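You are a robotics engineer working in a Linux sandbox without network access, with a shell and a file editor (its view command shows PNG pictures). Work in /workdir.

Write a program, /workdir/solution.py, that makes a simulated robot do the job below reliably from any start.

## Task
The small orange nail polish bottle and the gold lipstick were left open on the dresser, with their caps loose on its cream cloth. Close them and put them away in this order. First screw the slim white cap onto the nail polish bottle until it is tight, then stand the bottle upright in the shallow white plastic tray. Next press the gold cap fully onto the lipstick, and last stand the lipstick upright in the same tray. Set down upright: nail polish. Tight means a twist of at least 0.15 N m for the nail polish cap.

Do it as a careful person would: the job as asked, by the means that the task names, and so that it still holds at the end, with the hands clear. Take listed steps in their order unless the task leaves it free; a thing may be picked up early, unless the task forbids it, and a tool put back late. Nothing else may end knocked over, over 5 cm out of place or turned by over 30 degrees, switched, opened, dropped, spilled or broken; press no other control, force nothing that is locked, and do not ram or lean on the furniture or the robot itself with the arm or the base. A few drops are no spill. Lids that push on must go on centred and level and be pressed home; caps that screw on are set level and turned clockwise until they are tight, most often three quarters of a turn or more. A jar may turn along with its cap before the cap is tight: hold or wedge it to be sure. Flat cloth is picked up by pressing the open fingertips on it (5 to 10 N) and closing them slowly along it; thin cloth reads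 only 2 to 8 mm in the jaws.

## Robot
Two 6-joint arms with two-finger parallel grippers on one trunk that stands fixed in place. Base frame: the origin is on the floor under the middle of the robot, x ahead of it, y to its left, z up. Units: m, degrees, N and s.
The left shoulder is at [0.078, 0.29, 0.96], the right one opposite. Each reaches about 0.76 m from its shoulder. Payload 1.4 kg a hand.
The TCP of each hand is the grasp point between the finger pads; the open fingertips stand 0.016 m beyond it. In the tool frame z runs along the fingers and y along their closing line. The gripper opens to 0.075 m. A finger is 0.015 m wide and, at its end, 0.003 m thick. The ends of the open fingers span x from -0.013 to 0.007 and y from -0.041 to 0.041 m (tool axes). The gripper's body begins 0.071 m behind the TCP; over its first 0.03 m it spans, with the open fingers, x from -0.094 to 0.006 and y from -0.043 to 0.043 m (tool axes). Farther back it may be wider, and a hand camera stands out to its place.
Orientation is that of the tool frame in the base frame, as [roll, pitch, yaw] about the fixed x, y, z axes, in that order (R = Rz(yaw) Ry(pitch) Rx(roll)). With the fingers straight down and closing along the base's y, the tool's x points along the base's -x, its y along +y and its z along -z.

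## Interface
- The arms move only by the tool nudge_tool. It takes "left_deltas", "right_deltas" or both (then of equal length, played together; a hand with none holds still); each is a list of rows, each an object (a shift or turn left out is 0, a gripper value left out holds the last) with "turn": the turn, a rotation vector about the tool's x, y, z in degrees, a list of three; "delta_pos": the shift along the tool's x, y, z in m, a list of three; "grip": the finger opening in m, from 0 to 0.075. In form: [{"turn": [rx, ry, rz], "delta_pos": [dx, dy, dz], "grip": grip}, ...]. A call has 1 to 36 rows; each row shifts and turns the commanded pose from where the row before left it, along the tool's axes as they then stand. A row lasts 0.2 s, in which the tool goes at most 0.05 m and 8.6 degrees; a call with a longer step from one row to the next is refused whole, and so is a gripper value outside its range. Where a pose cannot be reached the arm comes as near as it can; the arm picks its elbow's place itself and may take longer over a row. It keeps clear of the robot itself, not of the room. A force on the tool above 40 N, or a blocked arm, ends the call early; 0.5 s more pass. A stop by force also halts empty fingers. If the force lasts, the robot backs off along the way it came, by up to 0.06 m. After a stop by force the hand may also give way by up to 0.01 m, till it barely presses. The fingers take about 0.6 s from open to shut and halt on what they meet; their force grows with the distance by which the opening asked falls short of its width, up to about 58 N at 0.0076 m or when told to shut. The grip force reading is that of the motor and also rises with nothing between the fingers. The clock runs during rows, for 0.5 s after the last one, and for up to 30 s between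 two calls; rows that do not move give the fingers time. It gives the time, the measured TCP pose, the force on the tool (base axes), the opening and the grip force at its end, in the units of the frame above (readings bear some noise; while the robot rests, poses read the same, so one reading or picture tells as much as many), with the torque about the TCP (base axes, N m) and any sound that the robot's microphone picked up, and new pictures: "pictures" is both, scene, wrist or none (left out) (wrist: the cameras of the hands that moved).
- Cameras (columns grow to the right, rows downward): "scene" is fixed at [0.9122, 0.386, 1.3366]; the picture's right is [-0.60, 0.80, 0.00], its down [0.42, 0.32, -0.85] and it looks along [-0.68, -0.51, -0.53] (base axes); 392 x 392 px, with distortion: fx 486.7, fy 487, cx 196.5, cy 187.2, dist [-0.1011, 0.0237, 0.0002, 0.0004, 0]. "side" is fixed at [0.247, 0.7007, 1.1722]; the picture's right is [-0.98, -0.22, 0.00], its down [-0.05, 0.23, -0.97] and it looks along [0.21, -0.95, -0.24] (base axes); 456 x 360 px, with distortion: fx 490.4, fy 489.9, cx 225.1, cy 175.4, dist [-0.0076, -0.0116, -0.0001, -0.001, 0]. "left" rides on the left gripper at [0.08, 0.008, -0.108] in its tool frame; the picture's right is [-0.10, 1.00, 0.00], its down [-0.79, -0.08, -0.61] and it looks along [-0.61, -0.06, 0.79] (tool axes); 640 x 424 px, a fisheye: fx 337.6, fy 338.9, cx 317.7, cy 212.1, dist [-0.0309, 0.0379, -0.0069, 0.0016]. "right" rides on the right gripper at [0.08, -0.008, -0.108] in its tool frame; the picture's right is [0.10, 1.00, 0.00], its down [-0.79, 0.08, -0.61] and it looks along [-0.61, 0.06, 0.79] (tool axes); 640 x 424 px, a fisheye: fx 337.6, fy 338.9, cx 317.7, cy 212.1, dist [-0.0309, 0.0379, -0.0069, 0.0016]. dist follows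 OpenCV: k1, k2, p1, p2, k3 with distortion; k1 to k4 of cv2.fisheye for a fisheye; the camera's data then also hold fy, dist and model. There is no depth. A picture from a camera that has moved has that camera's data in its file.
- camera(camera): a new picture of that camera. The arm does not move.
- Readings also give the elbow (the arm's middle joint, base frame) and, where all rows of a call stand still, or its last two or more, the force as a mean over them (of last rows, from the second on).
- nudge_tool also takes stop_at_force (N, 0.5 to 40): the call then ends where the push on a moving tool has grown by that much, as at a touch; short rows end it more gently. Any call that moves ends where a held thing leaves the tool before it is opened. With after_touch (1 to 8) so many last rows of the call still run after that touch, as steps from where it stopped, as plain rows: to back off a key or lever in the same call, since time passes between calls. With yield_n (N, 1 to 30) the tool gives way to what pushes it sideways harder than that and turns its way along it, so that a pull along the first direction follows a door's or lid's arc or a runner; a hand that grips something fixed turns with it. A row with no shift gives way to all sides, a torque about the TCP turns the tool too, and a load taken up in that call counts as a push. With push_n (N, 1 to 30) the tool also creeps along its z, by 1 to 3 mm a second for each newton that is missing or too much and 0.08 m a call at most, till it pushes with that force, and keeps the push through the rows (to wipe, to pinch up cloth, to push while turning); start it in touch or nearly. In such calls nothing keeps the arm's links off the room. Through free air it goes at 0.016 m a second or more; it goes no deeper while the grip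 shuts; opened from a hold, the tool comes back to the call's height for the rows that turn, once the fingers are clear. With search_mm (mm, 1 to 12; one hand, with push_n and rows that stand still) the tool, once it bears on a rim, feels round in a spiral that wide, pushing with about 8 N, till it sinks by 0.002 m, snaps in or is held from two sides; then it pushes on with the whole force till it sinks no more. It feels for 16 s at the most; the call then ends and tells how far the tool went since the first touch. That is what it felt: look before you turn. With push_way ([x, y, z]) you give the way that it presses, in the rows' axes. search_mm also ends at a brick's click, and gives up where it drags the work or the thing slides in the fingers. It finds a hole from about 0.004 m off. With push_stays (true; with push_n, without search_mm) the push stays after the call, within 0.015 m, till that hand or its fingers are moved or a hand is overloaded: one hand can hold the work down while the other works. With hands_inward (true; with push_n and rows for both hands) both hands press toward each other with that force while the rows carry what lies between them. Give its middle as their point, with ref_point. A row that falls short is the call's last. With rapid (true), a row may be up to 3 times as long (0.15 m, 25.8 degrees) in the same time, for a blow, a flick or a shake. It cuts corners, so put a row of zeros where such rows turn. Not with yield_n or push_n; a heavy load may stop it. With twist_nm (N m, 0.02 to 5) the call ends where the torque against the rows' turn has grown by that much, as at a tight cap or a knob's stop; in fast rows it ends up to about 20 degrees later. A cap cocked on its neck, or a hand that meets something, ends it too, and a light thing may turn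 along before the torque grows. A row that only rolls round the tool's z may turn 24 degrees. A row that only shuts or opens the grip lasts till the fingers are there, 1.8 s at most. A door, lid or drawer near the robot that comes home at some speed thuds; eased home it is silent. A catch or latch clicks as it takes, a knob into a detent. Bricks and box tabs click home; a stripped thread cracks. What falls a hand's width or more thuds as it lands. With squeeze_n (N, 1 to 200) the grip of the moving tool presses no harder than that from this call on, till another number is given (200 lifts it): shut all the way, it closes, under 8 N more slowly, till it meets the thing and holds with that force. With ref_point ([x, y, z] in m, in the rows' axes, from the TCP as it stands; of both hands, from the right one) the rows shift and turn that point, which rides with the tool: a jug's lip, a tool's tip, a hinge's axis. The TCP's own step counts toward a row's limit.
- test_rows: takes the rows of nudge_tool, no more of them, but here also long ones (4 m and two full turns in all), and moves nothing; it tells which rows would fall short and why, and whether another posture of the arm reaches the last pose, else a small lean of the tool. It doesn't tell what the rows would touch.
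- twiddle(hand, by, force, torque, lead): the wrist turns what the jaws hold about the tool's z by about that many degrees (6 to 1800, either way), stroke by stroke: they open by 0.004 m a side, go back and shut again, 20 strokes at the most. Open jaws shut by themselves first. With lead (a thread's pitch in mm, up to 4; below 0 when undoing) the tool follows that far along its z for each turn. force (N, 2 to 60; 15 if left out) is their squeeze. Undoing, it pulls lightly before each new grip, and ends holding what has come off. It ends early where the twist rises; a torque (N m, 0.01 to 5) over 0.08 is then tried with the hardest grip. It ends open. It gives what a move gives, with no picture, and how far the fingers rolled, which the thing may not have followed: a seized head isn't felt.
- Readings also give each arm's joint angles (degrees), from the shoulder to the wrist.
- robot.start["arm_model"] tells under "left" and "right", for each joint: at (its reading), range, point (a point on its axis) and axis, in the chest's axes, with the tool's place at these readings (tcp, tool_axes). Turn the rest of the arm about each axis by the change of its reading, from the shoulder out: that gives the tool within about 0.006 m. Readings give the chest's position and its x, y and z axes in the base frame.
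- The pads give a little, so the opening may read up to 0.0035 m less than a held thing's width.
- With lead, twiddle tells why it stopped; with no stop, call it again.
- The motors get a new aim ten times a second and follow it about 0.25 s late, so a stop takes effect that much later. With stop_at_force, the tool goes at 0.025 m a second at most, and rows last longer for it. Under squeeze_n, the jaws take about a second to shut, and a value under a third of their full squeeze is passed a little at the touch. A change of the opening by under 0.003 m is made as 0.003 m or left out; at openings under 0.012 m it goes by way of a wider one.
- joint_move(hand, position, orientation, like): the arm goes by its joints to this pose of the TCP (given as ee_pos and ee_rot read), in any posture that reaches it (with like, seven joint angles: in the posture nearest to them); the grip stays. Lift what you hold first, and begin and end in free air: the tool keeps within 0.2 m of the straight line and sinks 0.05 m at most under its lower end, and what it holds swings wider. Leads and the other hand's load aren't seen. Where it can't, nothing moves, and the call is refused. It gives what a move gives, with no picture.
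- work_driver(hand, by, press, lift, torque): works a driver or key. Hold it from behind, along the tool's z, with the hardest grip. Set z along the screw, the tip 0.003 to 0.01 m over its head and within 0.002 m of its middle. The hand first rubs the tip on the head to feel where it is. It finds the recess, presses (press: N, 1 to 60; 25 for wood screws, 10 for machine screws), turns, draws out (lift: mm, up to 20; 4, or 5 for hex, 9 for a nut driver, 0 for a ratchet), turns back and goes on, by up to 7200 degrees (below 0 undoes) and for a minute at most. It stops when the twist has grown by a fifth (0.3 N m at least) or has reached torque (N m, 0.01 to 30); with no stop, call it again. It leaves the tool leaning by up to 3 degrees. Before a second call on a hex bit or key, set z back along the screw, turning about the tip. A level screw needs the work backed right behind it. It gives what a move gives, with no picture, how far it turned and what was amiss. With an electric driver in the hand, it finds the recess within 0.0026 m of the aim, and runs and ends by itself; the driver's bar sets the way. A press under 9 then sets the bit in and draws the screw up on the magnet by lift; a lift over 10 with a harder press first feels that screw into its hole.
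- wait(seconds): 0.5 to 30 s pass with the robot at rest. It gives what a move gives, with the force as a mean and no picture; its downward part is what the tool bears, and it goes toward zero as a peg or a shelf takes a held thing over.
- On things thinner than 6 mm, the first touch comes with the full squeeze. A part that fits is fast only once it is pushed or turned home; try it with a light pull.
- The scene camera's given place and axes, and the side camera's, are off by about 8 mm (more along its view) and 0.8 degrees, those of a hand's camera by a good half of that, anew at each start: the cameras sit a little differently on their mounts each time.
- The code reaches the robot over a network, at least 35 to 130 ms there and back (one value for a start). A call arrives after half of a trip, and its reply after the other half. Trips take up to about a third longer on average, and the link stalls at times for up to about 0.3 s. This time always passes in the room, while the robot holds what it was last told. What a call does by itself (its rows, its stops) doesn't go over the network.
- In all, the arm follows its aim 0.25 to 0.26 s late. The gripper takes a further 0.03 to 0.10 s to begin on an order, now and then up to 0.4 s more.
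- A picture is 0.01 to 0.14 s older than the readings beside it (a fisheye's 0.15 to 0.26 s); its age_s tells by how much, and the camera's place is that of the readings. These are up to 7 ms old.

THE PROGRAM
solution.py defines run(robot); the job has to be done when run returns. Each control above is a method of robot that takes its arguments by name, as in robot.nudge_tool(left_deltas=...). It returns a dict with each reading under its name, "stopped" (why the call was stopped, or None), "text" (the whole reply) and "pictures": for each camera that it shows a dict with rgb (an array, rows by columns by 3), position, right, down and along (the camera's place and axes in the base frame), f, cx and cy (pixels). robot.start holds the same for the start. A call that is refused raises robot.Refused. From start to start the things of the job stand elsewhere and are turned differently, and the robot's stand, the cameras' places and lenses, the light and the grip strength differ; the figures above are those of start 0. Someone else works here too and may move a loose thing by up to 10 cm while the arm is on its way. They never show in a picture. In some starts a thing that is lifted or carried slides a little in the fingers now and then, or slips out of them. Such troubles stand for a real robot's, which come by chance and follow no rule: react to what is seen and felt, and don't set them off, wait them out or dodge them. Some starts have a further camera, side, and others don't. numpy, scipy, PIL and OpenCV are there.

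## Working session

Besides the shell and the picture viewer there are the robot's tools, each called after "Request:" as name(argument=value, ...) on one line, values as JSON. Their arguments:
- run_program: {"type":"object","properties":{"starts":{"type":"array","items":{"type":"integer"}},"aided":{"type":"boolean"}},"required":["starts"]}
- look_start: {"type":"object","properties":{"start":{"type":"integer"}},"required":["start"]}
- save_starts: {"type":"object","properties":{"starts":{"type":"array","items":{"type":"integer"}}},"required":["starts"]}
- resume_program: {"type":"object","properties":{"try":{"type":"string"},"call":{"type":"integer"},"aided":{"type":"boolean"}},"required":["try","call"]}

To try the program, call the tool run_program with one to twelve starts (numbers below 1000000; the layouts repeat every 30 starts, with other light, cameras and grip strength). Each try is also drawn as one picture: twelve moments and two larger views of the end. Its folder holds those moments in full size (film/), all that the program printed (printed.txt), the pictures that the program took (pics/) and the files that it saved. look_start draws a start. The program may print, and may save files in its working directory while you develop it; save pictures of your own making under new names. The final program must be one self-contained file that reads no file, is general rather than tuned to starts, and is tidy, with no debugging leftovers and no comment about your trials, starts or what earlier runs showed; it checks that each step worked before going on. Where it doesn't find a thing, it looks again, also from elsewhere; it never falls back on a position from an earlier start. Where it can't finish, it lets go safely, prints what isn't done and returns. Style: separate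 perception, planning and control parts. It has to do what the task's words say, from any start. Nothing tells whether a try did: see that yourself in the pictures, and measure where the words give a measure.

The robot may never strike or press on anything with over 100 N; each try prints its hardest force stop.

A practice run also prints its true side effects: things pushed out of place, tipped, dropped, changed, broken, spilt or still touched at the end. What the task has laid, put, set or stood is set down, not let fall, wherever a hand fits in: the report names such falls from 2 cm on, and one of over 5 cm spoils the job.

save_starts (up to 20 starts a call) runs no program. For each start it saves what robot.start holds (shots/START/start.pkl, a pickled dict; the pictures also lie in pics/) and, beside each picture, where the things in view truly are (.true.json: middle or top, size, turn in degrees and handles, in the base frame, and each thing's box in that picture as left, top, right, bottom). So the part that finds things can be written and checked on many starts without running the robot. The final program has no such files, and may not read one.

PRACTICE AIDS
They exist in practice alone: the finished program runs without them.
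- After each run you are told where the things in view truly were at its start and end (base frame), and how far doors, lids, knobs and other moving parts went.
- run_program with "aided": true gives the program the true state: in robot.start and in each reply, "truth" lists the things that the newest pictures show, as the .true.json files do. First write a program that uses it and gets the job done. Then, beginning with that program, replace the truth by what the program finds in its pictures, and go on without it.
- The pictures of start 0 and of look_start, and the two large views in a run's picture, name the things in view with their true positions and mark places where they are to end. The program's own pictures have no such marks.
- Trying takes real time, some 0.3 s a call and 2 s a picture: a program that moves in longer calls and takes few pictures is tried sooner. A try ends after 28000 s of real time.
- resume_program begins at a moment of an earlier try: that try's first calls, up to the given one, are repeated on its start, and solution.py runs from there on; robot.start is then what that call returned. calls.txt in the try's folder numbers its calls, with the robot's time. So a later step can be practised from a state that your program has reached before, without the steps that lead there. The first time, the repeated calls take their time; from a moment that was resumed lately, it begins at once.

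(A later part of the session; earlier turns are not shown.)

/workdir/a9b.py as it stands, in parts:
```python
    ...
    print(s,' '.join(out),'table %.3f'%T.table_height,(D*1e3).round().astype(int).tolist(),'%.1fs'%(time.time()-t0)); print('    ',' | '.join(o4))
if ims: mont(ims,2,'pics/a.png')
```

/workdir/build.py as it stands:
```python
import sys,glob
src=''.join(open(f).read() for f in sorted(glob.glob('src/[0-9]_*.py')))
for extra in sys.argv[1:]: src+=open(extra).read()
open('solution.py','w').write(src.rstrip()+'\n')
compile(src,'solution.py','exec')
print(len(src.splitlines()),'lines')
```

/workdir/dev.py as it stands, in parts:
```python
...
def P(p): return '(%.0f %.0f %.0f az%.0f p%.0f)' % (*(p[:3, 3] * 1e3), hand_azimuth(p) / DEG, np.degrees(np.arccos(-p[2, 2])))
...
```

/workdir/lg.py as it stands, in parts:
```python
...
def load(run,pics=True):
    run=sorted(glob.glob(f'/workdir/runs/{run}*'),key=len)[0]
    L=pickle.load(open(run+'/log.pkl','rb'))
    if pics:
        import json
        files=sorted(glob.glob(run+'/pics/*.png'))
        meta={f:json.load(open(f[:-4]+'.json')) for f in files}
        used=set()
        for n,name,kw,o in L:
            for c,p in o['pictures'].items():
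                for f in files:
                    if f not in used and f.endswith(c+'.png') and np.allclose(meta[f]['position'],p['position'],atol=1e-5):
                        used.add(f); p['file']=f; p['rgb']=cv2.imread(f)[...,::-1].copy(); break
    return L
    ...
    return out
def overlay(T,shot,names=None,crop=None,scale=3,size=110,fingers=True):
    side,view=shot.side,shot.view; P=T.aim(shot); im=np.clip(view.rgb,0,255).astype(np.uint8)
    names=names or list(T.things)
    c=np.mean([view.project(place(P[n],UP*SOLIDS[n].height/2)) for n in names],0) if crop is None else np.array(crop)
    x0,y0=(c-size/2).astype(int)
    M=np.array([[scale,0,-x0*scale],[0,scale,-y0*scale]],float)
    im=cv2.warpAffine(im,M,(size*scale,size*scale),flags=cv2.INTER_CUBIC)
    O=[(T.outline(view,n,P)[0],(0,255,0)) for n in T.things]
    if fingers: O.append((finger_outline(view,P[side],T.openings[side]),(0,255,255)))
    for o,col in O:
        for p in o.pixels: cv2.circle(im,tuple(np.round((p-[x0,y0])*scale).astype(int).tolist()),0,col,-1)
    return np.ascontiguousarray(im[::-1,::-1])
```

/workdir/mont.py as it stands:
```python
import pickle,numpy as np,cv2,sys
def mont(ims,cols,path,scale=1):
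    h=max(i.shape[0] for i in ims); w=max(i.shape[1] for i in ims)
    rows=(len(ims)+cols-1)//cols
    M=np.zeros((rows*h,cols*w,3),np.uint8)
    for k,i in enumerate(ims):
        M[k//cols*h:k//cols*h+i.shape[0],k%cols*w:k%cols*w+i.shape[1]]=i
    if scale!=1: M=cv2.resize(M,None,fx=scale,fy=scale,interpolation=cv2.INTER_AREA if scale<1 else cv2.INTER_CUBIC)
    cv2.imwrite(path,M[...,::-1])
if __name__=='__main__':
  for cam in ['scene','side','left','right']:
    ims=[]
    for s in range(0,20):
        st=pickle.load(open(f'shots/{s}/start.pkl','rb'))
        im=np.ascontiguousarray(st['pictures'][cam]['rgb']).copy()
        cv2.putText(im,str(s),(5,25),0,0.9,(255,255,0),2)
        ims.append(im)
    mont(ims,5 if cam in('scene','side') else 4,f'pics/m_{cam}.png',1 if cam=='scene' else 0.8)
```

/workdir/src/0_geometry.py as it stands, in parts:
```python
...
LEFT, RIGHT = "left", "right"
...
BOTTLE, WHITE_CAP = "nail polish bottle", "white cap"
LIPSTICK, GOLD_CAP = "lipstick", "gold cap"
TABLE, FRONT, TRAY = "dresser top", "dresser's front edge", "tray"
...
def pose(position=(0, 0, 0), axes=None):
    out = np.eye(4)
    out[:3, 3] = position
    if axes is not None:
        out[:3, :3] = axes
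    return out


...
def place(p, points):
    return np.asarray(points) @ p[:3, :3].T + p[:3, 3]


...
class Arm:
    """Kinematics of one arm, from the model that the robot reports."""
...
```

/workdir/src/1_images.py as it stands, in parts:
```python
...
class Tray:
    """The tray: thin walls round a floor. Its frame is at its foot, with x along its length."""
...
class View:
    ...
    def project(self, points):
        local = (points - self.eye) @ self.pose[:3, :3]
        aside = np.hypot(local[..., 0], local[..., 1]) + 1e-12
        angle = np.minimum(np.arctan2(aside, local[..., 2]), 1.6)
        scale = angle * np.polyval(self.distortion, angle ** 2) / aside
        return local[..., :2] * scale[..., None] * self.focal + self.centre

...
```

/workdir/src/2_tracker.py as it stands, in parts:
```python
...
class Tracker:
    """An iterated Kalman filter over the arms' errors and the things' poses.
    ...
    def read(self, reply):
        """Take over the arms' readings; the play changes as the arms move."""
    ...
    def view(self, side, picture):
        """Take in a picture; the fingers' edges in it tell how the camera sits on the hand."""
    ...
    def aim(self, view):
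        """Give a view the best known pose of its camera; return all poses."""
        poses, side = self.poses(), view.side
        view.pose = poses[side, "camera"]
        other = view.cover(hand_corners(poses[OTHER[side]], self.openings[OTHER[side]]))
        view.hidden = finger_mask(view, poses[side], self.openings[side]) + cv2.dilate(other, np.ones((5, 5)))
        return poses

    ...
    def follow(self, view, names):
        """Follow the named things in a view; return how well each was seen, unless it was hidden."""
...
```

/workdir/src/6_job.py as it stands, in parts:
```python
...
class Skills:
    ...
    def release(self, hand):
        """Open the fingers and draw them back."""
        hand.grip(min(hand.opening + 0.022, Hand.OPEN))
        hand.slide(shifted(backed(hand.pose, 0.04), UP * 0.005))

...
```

Request:
run_program(starts=[0], aided=true)

```text
start 0: the program ran to its end; ended at 3 s after 1 calls; force stops 0; side effects: none; picture: runs/021_start0/film.png
truly, at the start (base frame, m): nail polish middle [0.498, 0.042, 0.824], turned 34.0 degrees; pod tray top [0.376, -0.111, 0.806], turned -146.0 degrees; lipstick middle [0.57, -0.04, 0.835], turned -131.0 degrees; pod tray middle [0.376, -0.111, 0.819], turned -146.0 degrees; music box winding key middle [0.403, -0.202, 0.842], turned to -0.0 degrees (shut 0.0, open 360.0); music box swan middle [0.474, -0.236, 0.915], turned to 0.1 degrees (shut 0.0, open 360.0); music box middle [0.476, -0.238, 0.835], turned -117.0 degrees; nail polish cap middle [0.604, 0.122, 0.818], turned -47.0 degrees; lipstick cap middle [0.672, 0.049, 0.824], turned -47.0 degrees; silk flower basket middle [0.598, -0.247, 0.961], turned -47.0 degrees
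truly, at the end (base frame, m): nail polish middle [0.498, 0.042, 0.824], turned 34.0 degrees; pod tray top [0.376, -0.111, 0.806], turned -146.0 degrees; lipstick middle [0.57, -0.04, 0.835], turned -131.0 degrees; nail polish cap middle [0.604, 0.122, 0.818], turned -47.0 degrees; lipstick cap middle [0.672, 0.049, 0.824], turned -47.0 degrees; pod tray middle [0.376, -0.111, 0.819], turned -146.0 degrees; music box winding key middle [0.403, -0.202, 0.842], turned to -0.0 degrees (shut 0.0, open 360.0); music box swan middle [0.474, -0.236, 0.915], turned to 0.1 degrees (shut 0.0, open 360.0); dresser lamp knob middle [0.719, -0.055, 0.82], turned to 0.0 degrees (shut 0.0, open 90.0); music box middle [0.476, -0.238, 0.835], turned -117.0 degrees; lace runner middle [0.742, 0.015, 0.801], turned -47.0 degrees; china bird middle [0.794, 0.072, 0.835], turned 23.0 degrees; dresser lamp middle [0.765, -0.104, 1.031], turned -137.0 degrees; gift bag middle [0.843, 0.203, 0.933], turned -59.0 degrees; dresser top right drawer middle [0.554, -0.045, 0.623], slid to 0.0 (shut 0.0, open 0.349); silk flower basket middle [0.598, -0.247, 0.961], turned -47.0 degrees
truly, parts that move: music box winding key turns from 0 (shut) to 360 (open) degrees: -0 at the start, -0 to -0 on the way, -0 at the end; music box swan turns from 0 (shut) to 360 (open) degrees: 0.1 at the start, 0.1 to 0.1 on the way, 0.1 at the end; dresser lamp knob turns from 0 (shut) to 90 (open) degrees: 0 at the start, 0 to 0 on the way, 0 at the end; dresser top right drawer slides from 0 (shut) to 349 (open) mm: 0 at the start, 0 to 0 on the way, 0 at the end
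: job.run()
         ~~~~~~~^^
  File "solution.py", line 1587, in run
    self.steps[0][1]()
    ~~~~~~~~~~~~~~~~^^
  File "solution.py", line 1645, in g
    r = f(*a, **k)
  File "solution.py", line 1278, in survey
    self.go(self.left, goal)
    ~~~~~~~^^^^^^^^^^^^^^^^^
  File "solution.py", line 1645, in g
    r = f(*a, **k)
  File "solution.py", line 1267, in go
    hand.travel(self.plan(hand, **options).route(goal))
    ~~~~~~~~~~~^^^^^^^^^^^^^^^^^^^^^^^^^^^^^^^^^^^^^^^^
  File "solution.py", line 1215, in travel
    self.follow(path[1:])
    ~~~~~~~~~~~^^^^^^^^^^
  File "solution.py", line 1175, in follow
    return stopped
           ^^^^^^^
NameError: name 'stopped' is not defined

calls 1 cpu 0
```

```bash
cd /workdir && sed -i '/^        return stopped$/d' src/5_control.py && wc -l src/*.py && python3 build.py dev.py && (python3 -m pyflakes solution.py 2>&1 | head -5)
```

```text
  162 src/0_geometry.py
  286 src/1_images.py
  244 src/2_tracker.py
  175 src/3_finding.py
  227 src/4_planning.py
  149 src/5_control.py
  356 src/6_job.py
 1599 total
1694 lines
python3.13: No module named pyflakes
```

Request:
run_program(starts=[0], aided=true)

```text
start 0: the program ran to its end; ended at 52 s after 32 calls; force stops 0; side effects: none; picture: runs/022_start0/film.png
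truly, at the start (base frame, m): nail polish middle [0.498, 0.042, 0.824], turned 34.0 degrees; pod tray top [0.376, -0.111, 0.806], turned -146.0 degrees; lipstick middle [0.57, -0.04, 0.835], turned -131.0 degrees; pod tray middle [0.376, -0.111, 0.819], turned -146.0 degrees; music box winding key middle [0.403, -0.202, 0.842], turned to -0.0 degrees (shut 0.0, open 360.0); music box swan middle [0.474, -0.236, 0.915], turned to 0.1 degrees (shut 0.0, open 360.0); music box middle [0.476, -0.238, 0.835], turned -117.0 degrees; nail polish cap middle [0.604, 0.122, 0.818], turned -47.0 degrees; lipstick cap middle [0.672, 0.049, 0.824], turned -47.0 degrees; silk flower basket middle [0.598, -0.247, 0.961], turned -47.0 degrees
truly, at the end (base frame, m): nail polish middle [0.498, 0.042, 0.824], turned 34.0 degrees; pod tray top [0.376, -0.111, 0.806], turned -146.0 degrees; lipstick middle [0.57, -0.04, 0.835], turned -131.0 degrees; nail polish cap middle [0.604, 0.122, 0.818], turned -47.0 degrees; lipstick cap middle [0.672, 0.049, 0.824], turned -47.0 degrees; music box winding key middle [0.403, -0.202, 0.842], turned to -0.0 degrees (shut 0.0, open 360.0); music box swan middle [0.474, -0.236, 0.915], turned to 0.1 degrees (shut 0.0, open 360.0); lace runner middle [0.742, 0.015, 0.801], turned -47.0 degrees; china bird middle [0.794, 0.072, 0.835], turned 23.0 degrees; dresser lamp knob middle [0.719, -0.055, 0.82], turned to 0.0 degrees (shut 0.0, open 90.0); pod tray middle [0.376, -0.111, 0.819], turned -146.0 degrees; music box middle [0.476, -0.238, 0.835], turned -117.0 degrees; gift bag middle [0.843, 0.203, 0.933], turned -59.0 degrees; dresser top right drawer middle [0.554, -0.045, 0.623], slid to 0.0 (shut 0.0, open 0.349); card box middle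 [0.857, 0.349, 0.897], turned -47.0 degrees; silk flower basket middle [0.598, -0.247, 0.961], turned -47.0 degrees
truly, parts that move: music box winding key turns from 0 (shut) to 360 (open) degrees: -0 at the start, -0 to -0 on the way, -0 at the end; music box swan turns from 0 (shut) to 360 (open) degrees: 0.1 at the start, 0.1 to 0.1 on the way, 0.1 at the end; dresser lamp knob turns from 0 (shut) to 90 (open) degrees: 0 at the start, 0 to 0 on the way, 0 at the end; dresser top right drawer slides from 0 (shut) to 349 (open) mm: 0 at the start, 0 to 0 on the way, 0 at the end
Trying to set the white cap on the nail polish: the white cap is not where it was
Trying to set the white cap on the nail polish: the white cap is not where it was
line 1644, in g
    r = f(*a, **k)
  File "solution.py", line 1580, in regroup
    self.release(hand)
    ~~~~~~~~~~~~^^^^^^
  File "solution.py", line 1345, in release
    hand.slide(shifted(backed(hand.pose, 0.04), UP * 0.005))
    ~~~~~~~~~~^^^^^^^^^^^^^^^^^^^^^^^^^^^^^^^^^^^^^^^^^^^^^^
  File "solution.py", line 1187, in slide
    self.follow(self.joint_path(line(self.pose, goal, step, step / (4 * MM) * DEG)))
                ~~~~~~~~~~~~~~~^^^^^^^^^^^^^^^^^^^^^^^^^^^^^^^^^^^^^^^^^^^^^^^^^^^^
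  File "solution.py", line 1181, in joint_path
    raise Trouble(f"the {self.side} hand cannot reach {np.round(goal[:3, 3], 3)}")
<run_path>.Trouble: the right hand cannot reach [ 0.27 -0.24  1.04]

calls 32 cpu 6
```

```bash
cd /workdir; cut -c1-200 runs/022_start0/trace.txt | grep -v '   see' | head -90
```

```text
[0] == survey cpu 0
[1] l go t3.2 (486 100 989 az-30 p27) err [-0.3 -1.2 -1. ] F[-4.8, 2.1, -2.5] w0.075
[2]    search B 1 0.89 [500.  36. 800.]
[2]    search L 1 0.97 [575.   -42.   797.65]
[2]    search G 1 1.00 [674.    54.   798.94]
[2]    search W 1 0.73 [ 347.   -225.    799.06]
[3] l go t6.5 (521 203 951 az-25 p35) err [1.6 0.4 1. ] F[5.1, -1.9, -0.1] w0.075
[4]    search W 2 0.77 [599.  126.  798.2]
[5] l go t10.4 (431 9 969 az-50 p25) err [ 0.4 -1.4 -0.8] F[-2.4, 2.4, -0.7] w0.075
[6]    search W 3 0.82 [599.   126.   801.16]
[7] l go t13.5 (475 61 950 az-20 p35) err [-0.7  1.  -0.2] F[4.0, -3.9, 1.3] w0.075
[8]    search W 3 0.78 [599.18 127.76 800.34]
[8]    tray 4 0.67 [ 370. -113.  800.] ([0.376, -0.111, 0.819], 8)
[8]    hem 0.79 -45.455655217962004
[9] r go t19.0 (360 -105 977 az40 p19) err [-1.6 -1.4 -3.3] F[-0.1, 0.4, 1.0] w0.075
[10] == cap_bottle cpu 4
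[10]    plan l take the white cap (600 130 826 az-17 p42) crowd 0.02 [3.6 7.1 4.  7.1 0.8 4.  5.5]
[11] l grip t20.5 (475 61 951 az-20 p35)  F[0.6, -1.1, -0.2] w0.038
[12] l go t23.1 (567 142 876 az-18 p41) err [-1.6  2.1 -2.6] F[-0.3, 0.1, 1.6] w0.038
[15] l settle t26.5 (582 133 848 az-18 p42) err [ 1.7 -0.3  2.2] F[3.1, -1.1, -1.3] w0.038
[16] == regroup cpu 5
[17] l grip t27.9 (583 134 847 az-18 p42)  F[5.9, -2.3, -1.0] w0.06
[19] r grip t30.8 (355 -99 992 az40 p23)  F[0.1, 0.6, 1.1] w0.075
[20] == cap_bottle cpu 5
[21] r go t36.0 (271 -241 1019 az0 p1) err [ 1.5 -1.5 -0.1] F[2.6, 2.2, 1.3] w0.075
[22] l go t39.8 (487 100 991 az-30 p27) err [ 0.7 -1.6  1.3] F[2.9, -0.6, -0.3] w0.06
[23]    plan l take the white cap (601 126 824 az-18 p42) crowd 0.00 [3.5 7.  4.  6.9 1.  4.1 9.7]
[24] l grip t41.2 (485 101 993 az-30 p27)  F[0.5, 0.5, -1.6] w0.038
[25] l go t44.9 (568 134 872 az-18 p42) err [-1.  -1.9 -4.7] F[-1.9, 0.8, 1.8] w0.038
[28] l settle t48.1 (584 133 848 az-18 p42) err [1.5 0.6 2.5] F[-3.5, 1.1, 0.2] w0.038
[29] == regroup cpu 6
[30] l grip t49.5 (584 133 847 az-18 p42)  F[-4.6, 0.2, 0.7] w0.06
[32] r grip t52.3 (272 -241 1018 az-0 p1)  F[3.2, 1.4, 1.6] w0.075
```

```bash
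cd /workdir && grep '   see' runs/022_start0/trace.txt | cut -c1-200 | tail -8
cat > ov.py <<'E'
# usage: ov.py run cols size scale names calls...   (replays view+follow from the logged tracker state)
from lg import *
from mont import mont
import copy
SN={'B':BOTTLE,'W':WHITE_CAP,'L':LIPSTICK,'G':GOLD_CAP}
def tracker_at(L,o):
    T=Tracker.__new__(Tracker); T.__dict__.update(copy.deepcopy(o['tracker'])); T.arms={h:Arm(L[0][3],h) for h in(LEFT,RIGHT)}; return T
if __name__=='__main__':
    L=load(sys.argv[1]); cols,size=int(sys.argv[2]),int(sys.argv[3]); sc=float(sys.argv[4]); names=[SN[c] for c in sys.argv[5] if c in SN]; ims=[]; by={l[0]:l for l in L}
    for n in sys.argv[6:]:
        o=by[int(n)][3]; (h,p),=o['pictures'].items(); T=tracker_at(L,o); v=T.view(h,p); m=T.follow(v,T.solids)
        print(n,h,{k:round(float(x),2) for k,x in m.items()})
        im=overlay(T,v,names,None if names else (320,212),sc,size); cv2.putText(im,f'{n} {h}',(3,14),0,0.5,(255,255,0),1); ims.append(im)
    mont(ims,cols,'pics/a.png')
E
python3 - <<'E'
s=open('lg.py').read()
s=s.replace("def overlay(T,shot,names=None,crop=None,scale=3,size=110,fingers=True):\n    side,view=shot.side,shot.view; P=T.aim(shot);","def overlay(T,view,names=None,crop=None,scale=3,size=110,fingers=True):\n    side=view.side; P=T.aim(view);")
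s=s.replace("names=names or list(T.things)","names=names or T.solids").replace("for n in T.things]","for n in T.solids]").replace("(size*scale,size*scale)","(int(size*scale),int(min(size,424)*scale))").replace("x0,y0=(c-size/2).astype(int)","x0,y0=(c-np.array([size,min(size,424)])/2).astype(int)")
s=s.replace("    return np.ascontiguousarray(im[::-1,::-1])","""    extra=[]
    if TRAY in P: c4=np.array([[1,1],[1,-1],[-1,-1],[-1,1],[1,1]])*Tray.HALF; extra+=[place(P[TRAY],[*(a+(b-a)*t),Tray.HEIGHT]) for a,b in zip(c4,c4[1:]) for t in np.linspace(0,1,20)]
    if FRONT in P: extra+=[place(P[FRONT],[0,t,0]) for t in np.linspace(-.3,.3,80)]
    for p in extra: cv2.circle(im,tuple(np.round((view.project(p)-[x0,y0])*scale).astype(int).tolist()),1,(255,0,255),-1)
    return np.ascontiguousarray(im[::-1,::-1])""")
open('lg.py','w').write(s)
E
python3 ov.py 022 3 160 2.2 W 13 16 29
```

```text
[8]    see l B(0.95) 493 44 822/0 d-5,2,-2/0; L(0.95) 567 -38 833/0 d-3,2,-2/0; G(0.99) 667 52 823/0 d-5,3,-1/0; W(0.40) 599 125 817/0 d-5,3,-1/0
[8]    see l W(0.41) 598 129 817/0 d-6,7,-1/0
[10]    see r B(0.97) 495 45 825/0 d-3,3,1/0; L(0.94) 569 -38 836/0 d-1,2,1/0; G(1.00) 669 53 826/0 d-3,4,2/0; W(0.96) 600 130 820/0 d-4,8,2/0
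[13]    see l B(0.92) 497 44 822/0 d-1,2,-2/0; L(0.90) 571 -38 833/0 d1,2,-2/0; G(0.97) 670 53 823/0 d-2,4,-1/0; W(0.46) 600 127 817/0 d-4,5,-1/0
[16]    see l B(0.94) 497 44 823/0 d-1,2,-1/0; L(0.82) 570 -39 834/0 d0,1,-1/0; G(0.98) 670 52 824/0 d-2,3,-0/0; W(0.27) 600 127 818/0 d-4,5,-0/0
[23]    see l B(0.95) 497 44 823/0 d-1,2,-1/0; L(0.92) 570 -39 834/0 d0,1,-1/0; G(0.99) 671 52 824/0 d-1,3,0/0; W(0.91) 601 126 818/0 d-3,4,0/0
[26]    see l B(0.93) 497 43 822/0 d-1,1,-2/0; L(0.92) 571 -39 833/0 d1,1,-2/0; G(0.97) 672 52 823/0 d-0,3,-1/0; W(0.66) 601 126 817/0 d-3,4,-1/0
[29]    see l B(0.93) 497 43 822/0 d-1,1,-2/0; L(0.80) 571 -39 833/0 d1,1,-2/0; G(0.93) 671 52 823/0 d-1,3,-1/0; W(0.08) 601 126 817/0 d-3,4,-1/0
13 left {'nail polish bottle': 0.92, 'lipstick': 0.9, 'gold cap': 0.97, 'white cap': 0.46}
16 left {'nail polish bottle': 0.94, 'lipstick': 0.82, 'gold cap': 0.98, 'white cap': 0.27}
29 left {'nail polish bottle': 0.93, 'lipstick': 0.8, 'gold cap': 0.93, 'white cap': 0.08}
```

View /workdir/pics/a.png

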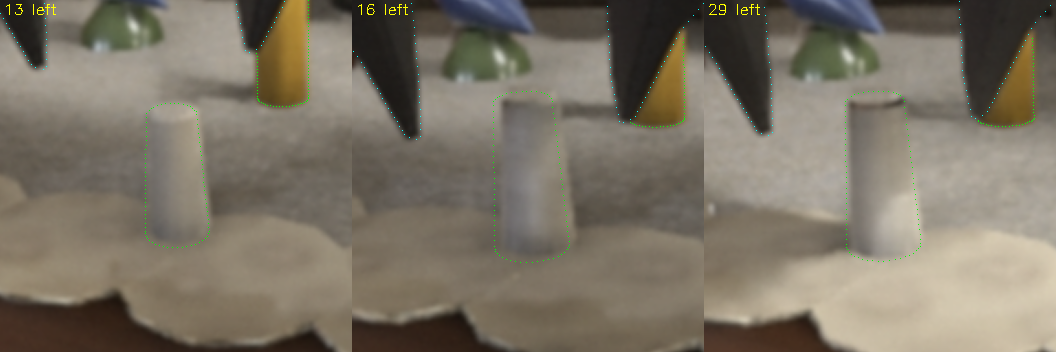

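```bash
cd /workdir && python3 - <<'E'
s=open('src/6_job.py').read()
s=s.replace('''            else:
                self.release(hand)

    def run''','''            elif hand.pose[2, 3] < self.tracker.table_height + 0.1:
                self.release(hand)

    def run''')
open('src/6_job.py','w').write(s)
E
cat > x.py <<'E'
STOP_AT_TROUBLE=True
_om=outline_match
def outline_match(o,name,sh): return _om(o,name,sh)+(0.35 if name==WHITE_CAP and R.n>10 else 0)
E
python3 build.py dev.py x.py
```

```text
1697 lines
```

Request:
run_program(starts=[0,1,2], aided=true)

```text
start 0: the program ran to its end; ended at 253 s after 139 calls; force stops 1, the hardest at 52 N; side effects: arrangement was pushed out of place; musicbox was pushed out of place; lipstick/cap is still touched; arrangement is still touched; picture: runs/023_start0/film.png
truly, at the start (base frame, m): nail polish middle [0.498, 0.042, 0.824], turned 34.0 degrees; pod tray top [0.376, -0.111, 0.806], turned -146.0 degrees; lipstick middle [0.57, -0.04, 0.835], turned -131.0 degrees; pod tray middle [0.376, -0.111, 0.819], turned -146.0 degrees; music box winding key middle [0.403, -0.202, 0.842], turned to -0.0 degrees (shut 0.0, open 360.0); music box swan middle [0.474, -0.236, 0.915], turned to 0.1 degrees (shut 0.0, open 360.0); music box middle [0.476, -0.238, 0.835], turned -117.0 degrees; nail polish cap middle [0.604, 0.122, 0.818], turned -47.0 degrees; lipstick cap middle [0.672, 0.049, 0.824], turned -47.0 degrees; silk flower basket middle [0.598, -0.247, 0.961], turned -47.0 degrees
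truly, at the end (base frame, m): nail polish middle [0.329, -0.115, 0.828], turned 42.0 degrees; pod tray top [0.361, -0.099, 0.806], turned -156.0 degrees; lipstick middle [0.57, -0.04, 0.835], turned -131.0 degrees; lipstick cap middle [0.673, 0.05, 0.825], turned -46.0 degrees; lace runner middle [0.742, 0.015, 0.801], turned -47.0 degrees; music box swan middle [0.369, -0.221, 0.915], turned to -0.6 degrees (shut 0.0, open 360.0); dresser lamp knob middle [0.719, -0.055, 0.82], turned to 0.0 degrees (shut 0.0, open 90.0); china bird middle [0.793, 0.072, 0.835], turned 23.0 degrees; nail polish cap middle [0.329, -0.115, 0.861], turned -108.0 degrees; music box winding key middle [0.333, -0.151, 0.842], turned to -0.0 degrees (shut 0.0, open 360.0); music box middle [0.369, -0.223, 0.835], turned -154.0 degrees; pod tray middle [0.361, -0.099, 0.819], turned -156.0 degrees; gift bag middle [0.843, 0.203, 0.933], turned -59.0 degrees; silk flower basket middle [0.482, -0.263, 0.962], turned -23.0 degrees; dresser top right drawer middle [0.554, -0.045, 0.623], slid to 0.0 (shut 0.0, open 0.349); dresser lamp cord middle [0.9, -0.087, 0.823]
truly, parts that move: music box winding key turns from 0 (shut) to 360 (open) degrees: -0 at the start, -0 to -0 on the way, -0 at the end; music box swan turns from 0 (shut) to 360 (open) degrees: 0.1 at the start, -0.7 to 0.1 on the way, -0.6 at the end; dresser lamp knob turns from 0 (shut) to 90 (open) degrees: 0 at the start, 0 to 0 on the way, 0 at the end; dresser top right drawer slides from 0 (shut) to 349 (open) mm: 0 at the start, 0 to 0 on the way, 0 at the end; dresser top left drawer slides from 0 (shut) to 349 (open) mm: 0 at the start, 0 to 0 on the way, 0 at the end
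Trying to set the gold cap on the lipstick: stopped in row 15 (right hand): the force on the tool passed its limit at 52 N (the readings are from after the stop); the commanded pose is now the measured one
easured one

During handling of the above exception, another exception occurred:

Traceback (most recent call last):
  File "solution.py", line 1692, in run
    try: job.run()
         ~~~~~~~^^
  File "solution.py", line 1592, in run
    self.regroup()
    ~~~~~~~~~~~~^^
  File "solution.py", line 1643, in g
    if before: before(*a, **k)
               ~~~~~~^^^^^^^^^
  File "solution.py", line 1681, in f
    if name == 'regroup' and STOP_AT_TROUBLE: R.camera(camera=LEFT); R.camera(camera=RIGHT); raise SystemError('stop at trouble')
                                                                                             ^^^^^^^^^^^^^^^^^^^^^^^^^^^^^^^^^^^^
SystemError: stop at trouble

calls 139 cpu 17

start 1: the program ran to its end; ended at 98 s after 54 calls; force stops 0; side effects: none; picture: runs/023_start1/film.png
truly, at the start (base frame, m): nail polish middle [0.477, -0.027, 0.824], turned 153.0 degrees; pod tray top [0.383, -0.135, 0.806], turned 42.0 degrees; lipstick middle [0.569, -0.102, 0.835], turned -48.0 degrees; music box winding key middle [0.386, -0.238, 0.842], turned to -0.0 degrees (shut 0.0, open 360.0); music box swan middle [0.456, -0.275, 0.915], turned to 0.1 degrees (shut 0.0, open 360.0); pod tray middle [0.383, -0.135, 0.819], turned 42.0 degrees; music box middle [0.457, -0.276, 0.835], turned -118.0 degrees; silk flower basket middle [0.58, -0.288, 0.961], turned -48.0 degrees; nail polish cap middle [0.593, 0.081, 0.818], turned -48.0 degrees; lipstick cap middle [0.66, 0.007, 0.824], turned -48.0 degrees
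truly, at the end (base frame, m): nail polish middle [0.475, -0.026, 0.824], turned 153.0 degrees; pod tray top [0.383, -0.135, 0.806], turned 42.0 degrees; lipstick middle [0.569, -0.102, 0.835], turned -48.0 degrees; nail polish cap middle [0.475, -0.026, 0.858], turned -64.0 degrees; pod tray middle [0.383, -0.135, 0.819], turned 42.0 degrees; music box winding key middle [0.386, -0.238, 0.842], turned to 0.0 degrees (shut 0.0, open 360.0); lipstick cap middle [0.66, 0.007, 0.824], turned -48.0 degrees; dresser top right drawer middle [0.54, -0.085, 0.623], slid to 0.0 (shut 0.0, open 0.349); music box swan middle [0.456, -0.275, 0.915], turned to 0.1 degrees (shut 0.0, open 360.0); music box middle [0.457, -0.276, 0.835], turned -118.0 degrees; dresser lamp knob middle [0.704, -0.098, 0.82], turned to 0.0 degrees (shut 0.0, open 90.0); lace runner middle [0.729, -0.029, 0.801], turned -48.0 degrees; china bird middle [0.782, 0.027, 0.835], turned 22.0 degrees; silk flower basket middle [0.58, -0.288, 0.961], turned -48.0 degrees; gift bag middle [0.834, 0.157, 0.933], turned -60.0 degrees; dresser lamp middle [0.749, -0.148, 1.031], turned -138.0 degrees
truly, parts that move: music box winding key turns from 0 (shut) to 360 (open) degrees: -0 at the start, -0 to -0 on the way, 0 at the end; music box swan turns from 0 (shut) to 360 (open) degrees: 0.1 at the start, 0.1 to 0.1 on the way, 0.1 at the end; dresser lamp knob turns from 0 (shut) to 90 (open) degrees: 0 at the start, 0 to 0 on the way, 0 at the end; dresser top right drawer slides from 0 (shut) to 349 (open) mm: 0 at the start, 0 to 0 on the way, 0 at the end; dresser top left drawer slides from 0 (shut) to 349 (open) mm: 0 at the start, 0 to 0 on the way, 0 at the end
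Trying to screw the white cap tight: the nail polish bottle is not where it was
here it was

During handling of the above exception, another exception occurred:

Traceback (most recent call last):
  File "solution.py", line 1692, in run
    try: job.run()
         ~~~~~~~^^
  File "solution.py", line 1592, in run
    self.regroup()
    ~~~~~~~~~~~~^^
  File "solution.py", line 1643, in g
    if before: before(*a, **k)
               ~~~~~~^^^^^^^^^
  File "solution.py", line 1681, in f
    if name == 'regroup' and STOP_AT_TROUBLE: R.camera(camera=LEFT); R.camera(camera=RIGHT); raise SystemError('stop at trouble')
                                                                                             ^^^^^^^^^^^^^^^^^^^^^^^^^^^^^^^^^^^^
SystemError: stop at trouble

calls 54 cpu 9

start 2: the program ran to its end; ended at 99 s after 56 calls; force stops 0; side effects: none; picture: runs/023_start2/film.png
truly, at the start (base frame, m): nail polish middle [0.519, 0.122, 0.824], turned -22.0 degrees; pod tray top [0.444, -0.028, 0.806], turned 51.0 degrees; lipstick middle [0.575, 0.016, 0.835], turned 19.0 degrees; music box winding key middle [0.462, -0.13, 0.842], turned to -0.0 degrees (shut 0.0, open 360.0); pod tray middle [0.444, -0.028, 0.819], turned 51.0 degrees; music box swan middle [0.537, -0.155, 0.915], turned to 0.1 degrees (shut 0.0, open 360.0); music box middle [0.538, -0.157, 0.835], turned -109.0 degrees; nail polish cap middle [0.619, 0.217, 0.818], turned -39.0 degrees; lipstick cap middle [0.696, 0.154, 0.824], turned -39.0 degrees
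truly, at the end (base frame, m): nail polish middle [0.518, 0.123, 0.824], turned -22.0 degrees; pod tray top [0.444, -0.028, 0.806], turned 51.0 degrees; lipstick middle [0.575, 0.016, 0.835], turned 19.0 degrees; nail polish cap middle [0.518, 0.123, 0.858], turned -54.0 degrees; pod tray middle [0.444, -0.028, 0.819], turned 51.0 degrees; lipstick cap middle [0.696, 0.154, 0.824], turned -39.0 degrees; music box winding key middle [0.462, -0.13, 0.842], turned to 0.0 degrees (shut 0.0, open 360.0); dresser top right drawer middle [0.591, 0.045, 0.623], slid to 0.0 (shut 0.0, open 0.349); music box swan middle [0.537, -0.155, 0.915], turned to 0.1 degrees (shut 0.0, open 360.0); dresser lamp knob middle [0.756, 0.057, 0.82], turned to 0.0 degrees (shut 0.0, open 90.0); music box middle [0.538, -0.157, 0.835], turned -109.0 degrees; lace runner middle [0.769, 0.129, 0.801], turned -39.0 degrees; china bird middle [0.813, 0.192, 0.835], turned 31.0 degrees; silk flower basket middle [0.661, -0.149, 0.961], turned -39.0 degrees; gift bag middle [0.846, 0.328, 0.933], turned -51.0 degrees; dresser lamp middle [0.808, 0.014, 1.031], turned -129.0 degrees
truly, parts that move: music box winding key turns from 0 (shut) to 360 (open) degrees: -0 at the start, -0 to -0 on the way, 0 at the end; music box swan turns from 0 (shut) to 360 (open) degrees: 0.1 at the start, 0.1 to 0.1 on the way, 0.1 at the end; dresser lamp knob turns from 0 (shut) to 90 (open) degrees: 0 at the start, 0 to 0 on the way, 0 at the end; dresser top right drawer slides from 0 (shut) to 349 (open) mm: 0 at the start, 0 to 0 on the way, 0 at the end; dresser top left drawer slides from 0 (shut) to 349 (open) mm: 0 at the start, 0 to 0 on the way, 0 at the end
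Trying to screw the white cap tight: the nail polish bottle is not where it was
here it was

During handling of the above exception, another exception occurred:

Traceback (most recent call last):
  File "solution.py", line 1692, in run
    try: job.run()
         ~~~~~~~^^
  File "solution.py", line 1592, in run
    self.regroup()
    ~~~~~~~~~~~~^^
  File "solution.py", line 1643, in g
    if before: before(*a, **k)
               ~~~~~~^^^^^^^^^
  File "solution.py", line 1681, in f
    if name == 'regroup' and STOP_AT_TROUBLE: R.camera(camera=LEFT); R.camera(camera=RIGHT); raise SystemError('stop at trouble')
                                                                                             ^^^^^^^^^^^^^^^^^^^^^^^^^^^^^^^^^^^^
SystemError: stop at trouble

calls 56 cpu 9
```

```bash
cd /workdir; cut -c1-170 runs/023_start0/trace.txt | grep -v '   see' | sed -n '16,200p' | grep -v 'settle\|grip' | head -70
```

```text
[10] == cap_bottle cpu 5
[10]    plan l take the white cap (599 126 824 az-18 p42) crowd 0.03 [3.4 6.9 4.  6.8 0.8 4.  5.3]
[12] l go t23.4 (565 139 872 az-18 p41) err [-2.   2.4 -3.8] F[0.0, 0.0, 1.6] w0.038
[24]    plan l bring the white cap to its place (493 47 886 az-30 p41) crowd 0.00 [5.1 8.8 5.4 8.6 6. ]
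[24]    plan r watch the other hand (416 -37 883 az45 p48) crowd 0.00 [ 5.5  6.2 13.1  1.8  8.5  3.9  1.1]
[25] r go t42.1 (417 -38 883 az45 p48) err [ 1.3 -0.6 -0.5] F[0.0, -0.5, 0.9] w0.075
[27] l go t45.8 (494 44 878 az-30 p41) err [ 1.1 -3.1  1.6] F[7.7, -3.7, -1.3] w0.0151
[29]    gap [ 2.02 -2.22 61.46]
[32]    gap [-1.49 -0.87 46.47]
[38] rehearsed W [ 0.  0. 46.] [ 1.22 -0.02 45.52] trim [ 1.1 -1.9  0.7]
[39] l sink t76.0 (496 45 861 az-30 p41) err [ 1.5 -0.1  4.3] F[-0.3, -0.6, 2.5] w0.0151
[39] lowered W [ 4.12 -0.44 44.29]
[41]    gap [ 4.58  0.41 44.42]
[44]    gap [ 0.89 -1.14 47.64]
[49] rehearsed W [ 0.  0. 46.] [-0.05  0.31 45.17] trim [ 1.2 -1.2  0.4]
[50] l sink t102.3 (496 46 861 az-30 p40) err [ 2.1 -0.2  4.3] F[0.2, 0.4, 3.1] w0.0151
[50] lowered W [ 3.65  0.64 44.17]
[52]    gap [ 3.95  0.45 44.46]
[55]    gap [-1.04  0.32 47.67]
[58] rehearsed W [-0.6 -0.  46. ] [-0.73  0.2  47.45] trim [ 1.1 -1.6 -0.4]
[59] l sink t121.5 (493 48 858 az-30 p38) err [-0.4  1.   2.4] F[1.1, -0.3, 3.4] w0.0151
[59] lowered W [ 0.24  0.04 40.4 ]
[61]    gap [ 1.02 -0.77 40.02]
[65] == screw cpu 10
[65]    plan l hold the bottle (496 53 813 az-70 p85) crowd 0.04 [4.8 7.6 4.  0.8 4.8]
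[65]    plan r watch the other hand (395 -14 903 az30 p45) crowd 0.00 [ 6.2  7.9 14.5  6.   3.1 11.2  6.3  2. ]
[66] r go t128.8 (396 -13 905 az31 p45) err [1.  1.7 2.1] F[-1.7, -3.5, -0.1] w0.075
[67]    route 3 [1.8 5.3 7.5 1.4 4.5 4.3 6.1 0.4] ['nail polish bottle', 'lipstick', 'gold cap', 'white cap', 'tray', "dresser's front edge"]
[68] l go t137.8 (479 100 832 az-70 p85) err [ 0.2  0.4 -0. ] F[-2.3, -0.1, 3.2] w0.0521
[77]    plan l offer the cap (387 -121 867 az-57 p85) crowd 0.00 [ 9.7 16.4  1.5  1.   3.2]
[79] r go t152.6 (339 -155 1012 az33 p21) err [ 2.5 -0.5  4.9] F[-0.8, 0.0, -2.3] w0.0304
[80] l go t159.4 (385 -121 863 az-57 p84) err [-1.5  0.4 -3.8] F[-0.9, 2.5, 3.7] w0.0281
[88] twist 1 0.07 0.07 -0.06 0.0146
[89] twist 1 0.06 0.02 -0.09 0.0146
[90] twist 1 0.08 0.05 -0.1 0.0146
[91] twist 1 0.34 0.62 -0.06 0.0146
[95] twist 5 0.31 0.51 -0.07 0.0146
[95] == stow_bottle cpu 12
[98]    plan r take the white cap (395 -126 907 az27 p0) crowd 0.00 [ 8.5 14.9  3.4 11.8  2. ]
[108]    plan r bring the nail polish bottle to its place (354 -129 875 az30 p2) crowd 0.00 [ 9.1 16.2  1.8  1.7  3.3]
[108]    plan l watch the other hand (302 -7 952 az-52 p30) crowd 0.00 [ 7.8 13.6 19.2  7.7  6.9 18.  11.5  1.1]
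[108]    route 2 [ 1.9  9.1 15.8  2.2  2.4  5.5  5.4  0.1] ['nail polish bottle', 'lipstick', 'gold cap', 'white cap', 'tray', "dresser's front edge"]
[110] l go t210.3 (304 -9 958 az-52 p31) err [ 1.6 -1.9  5.7] F[-1.0, -0.3, -2.2] w0.0749
[111]    tray 1 0.61 [ 383. -109.  798.] ([0.376, -0.111, 0.819], 111)
[111]    plan r bring the nail polish bottle to its place (353 -129 876 az30 p2) crowd 0.00 [ 9.1 16.2  1.8  1.8  3.3  1. ]
[112] r go t213.3 (354 -127 886 az30 p2) err [ 1.1  1.5 -0.5] F[4.1, 3.0, 0.2] w0.0148
[115] r sink t219.3 (353 -128 868 az30 p2) err [-0.6  0.2  7.5] F[3.3, 1.5, 6.4] w0.0148
[118] == cap_lipstick cpu 14
[120] r go t227.0 (262 -205 1017 az5 p8) err [-7.6 35.  -2.1] F[-5.3, 11.3, 0.1] w0.074
[121] l go t230.6 (485 102 989 az-30 p27) err [-0.4  0.4 -1.2] F[-5.5, 1.8, -2.0] w0.0749
[122]    search B 1 0.57 [ 336.63 -116.44  797.84]
[122]    plan l take the gold cap (676 60 831 az-21 p48) crowd 0.00 [14.5  3.9 14.9  8.   2.3  1.8  8.4]
[124] l go t235.6 (643 71 882 az-21 p49) err [ 1.  -2.2  2.5] F[0.2, -0.9, 1.6] w0.0409
[136]    plan l bring the gold cap to its place (579 -33 923 az-33 p49) crowd 0.00 [10.   9.7  5.4 11.4  3.4]
[136]    plan r watch the other hand (491 -109 887 az42 p48) crowd 0.00 [3.5 5.5 3.  2.2 9.3 1.7 0.9]
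[136]    route 1 [ 4.1  6.6 13.9  2.9  2.6  9.8 -0.6  4.4] ['nail polish bottle', 'lipstick', 'gold cap', 'white cap', 'tray', "dresser's front edge"]
[137] !! None stopped in row 15 (right hand): the force on the tool passed its limit at 52 N (the readings are from after the stop); the commanded pose is now the measure
[137] == regroup cpu 17
```

```bash
cd /workdir && for d in runs/023_start*; do echo $d $(stat -c %y $d/ck_0.pkl $d/ck_10.pkl $d/trace.txt $d/film.png | cut -c12-19); done; ls -l --time-style=full-iso runs/023_start0/pics/*.png | awk '{print substr($7,1,10), $9}' | sed 's/runs.*pics.//' | sed -n '5,22p' | tr '\n' ' '; for s in 1 2; do tail -7 runs/023_start$s/trace.txt | cut -c1-190; done
```

```text
runs/023_start0 22:05:16 22:06:02 22:17:59 00:00:00
runs/023_start1 22:05:15 22:05:57 22:09:11 00:00:00
runs/023_start2 22:05:16 22:05:56 22:09:08 00:00:00
00:00:00.0 002_left.png 00:00:00.0 005_left.png 00:00:00.0 007_left.png 00:00:00.0 010_left.png 00:00:00.0 013_right.png 00:00:00.0 016_left.png 00:00:00.0 020_left.png 00:00:00.0 024_left.png 00:00:00.0 030_left.png 00:00:00.0 032_right.png 00:00:00.0 035_left.png 00:00:00.0 036_right.png 00:00:00.0 039_left.png 00:00:00.0 040_right.png 00:00:00.0 051_left.png 00:00:00.0 052_right.png 00:00:00.0 055_left.png 00:00:00.0 056_right.png [46] l go t90.8 (455 31 835 az-74 p85) err [-0.4  0.1  2.2] F[-1.5, 0.9, 2.2] w0.0517
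[47]    see r B(0.93) 472 -23 821/0 d-3,3,-3/0; L(0.98) 566 -98 832/0 d-3,4,-3/0; G(0.99) 656 12 822/0 d-4,5,-2/0; W(1.11) 472 -23 855/0 d-3,3,-3/0
[49] l settle t94.0 (461 13 816 az-73 p85) err [-0.2  0.6 -0.4] F[0.9, -0.9, -2.5] w0.0517
[50]    see r B(0.86) 472 -23 821/0 d-3,3,-3/0; L(0.98) 566 -98 832/0 d-3,4,-3/0; G(0.98) 656 11 822/0 d-4,4,-2/0; W(1.10) 472 -23 855/0 d-3,3,-3/0
[51] l settle t96.8 (469 -17 813 az-73 p85) err [-0.3 -0.3 -0.7] F[-3.1, 1.7, 3.0] w0.0517
[52]    see r B(-); L(0.98) 566 -98 832/0 d-3,4,-3/0; G(0.98) 656 11 822/0 d-4,4,-2/0; W(1.11) 472 -23 855/0 d-3,3,-3/0
[52] == regroup cpu 9
[48] l go t92.8 (488 177 830 az-61 p85) err [ 2.5  0.2 -0.6] F[-1.8, -0.1, 2.7] w0.0518
[49]    see r B(0.80) 513 127 819/0 d-5,4,-5/0; L(0.97) 572 21 830/0 d-3,5,-5/0; G(0.97) 690 162 820/0 d-6,8,-4/0; W(1.06) 513 127 853/0 d-5,4,-5/0
[50] l settle t94.8 (495 159 814 az-61 p85) err [-0.1 -0.4 -0.7] F[-1.5, 1.0, 2.4] w0.0518
[51]    see r B(0.67) 513 127 819/0 d-5,4,-5/0; L(0.98) 572 21 830/0 d-3,5,-5/0; G(0.98) 690 162 820/0 d-6,8,-4/0; W(1.08) 513 127 853/0 d-5,4,-5/0
[53] l settle t98.6 (509 133 813 az-61 p85) err [-0.1 -0.6  0.9] F[0.0, 1.9, 1.4] w0.0518
[54]    see r B(-); L(0.98) 573 21 830/0 d-2,5,-5/0; G(0.98) 690 162 820/0 d-6,8,-4/0; W(0.98) 513 127 853/0 d-5,4,-5/0
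[54] == regroup cpu 9
```

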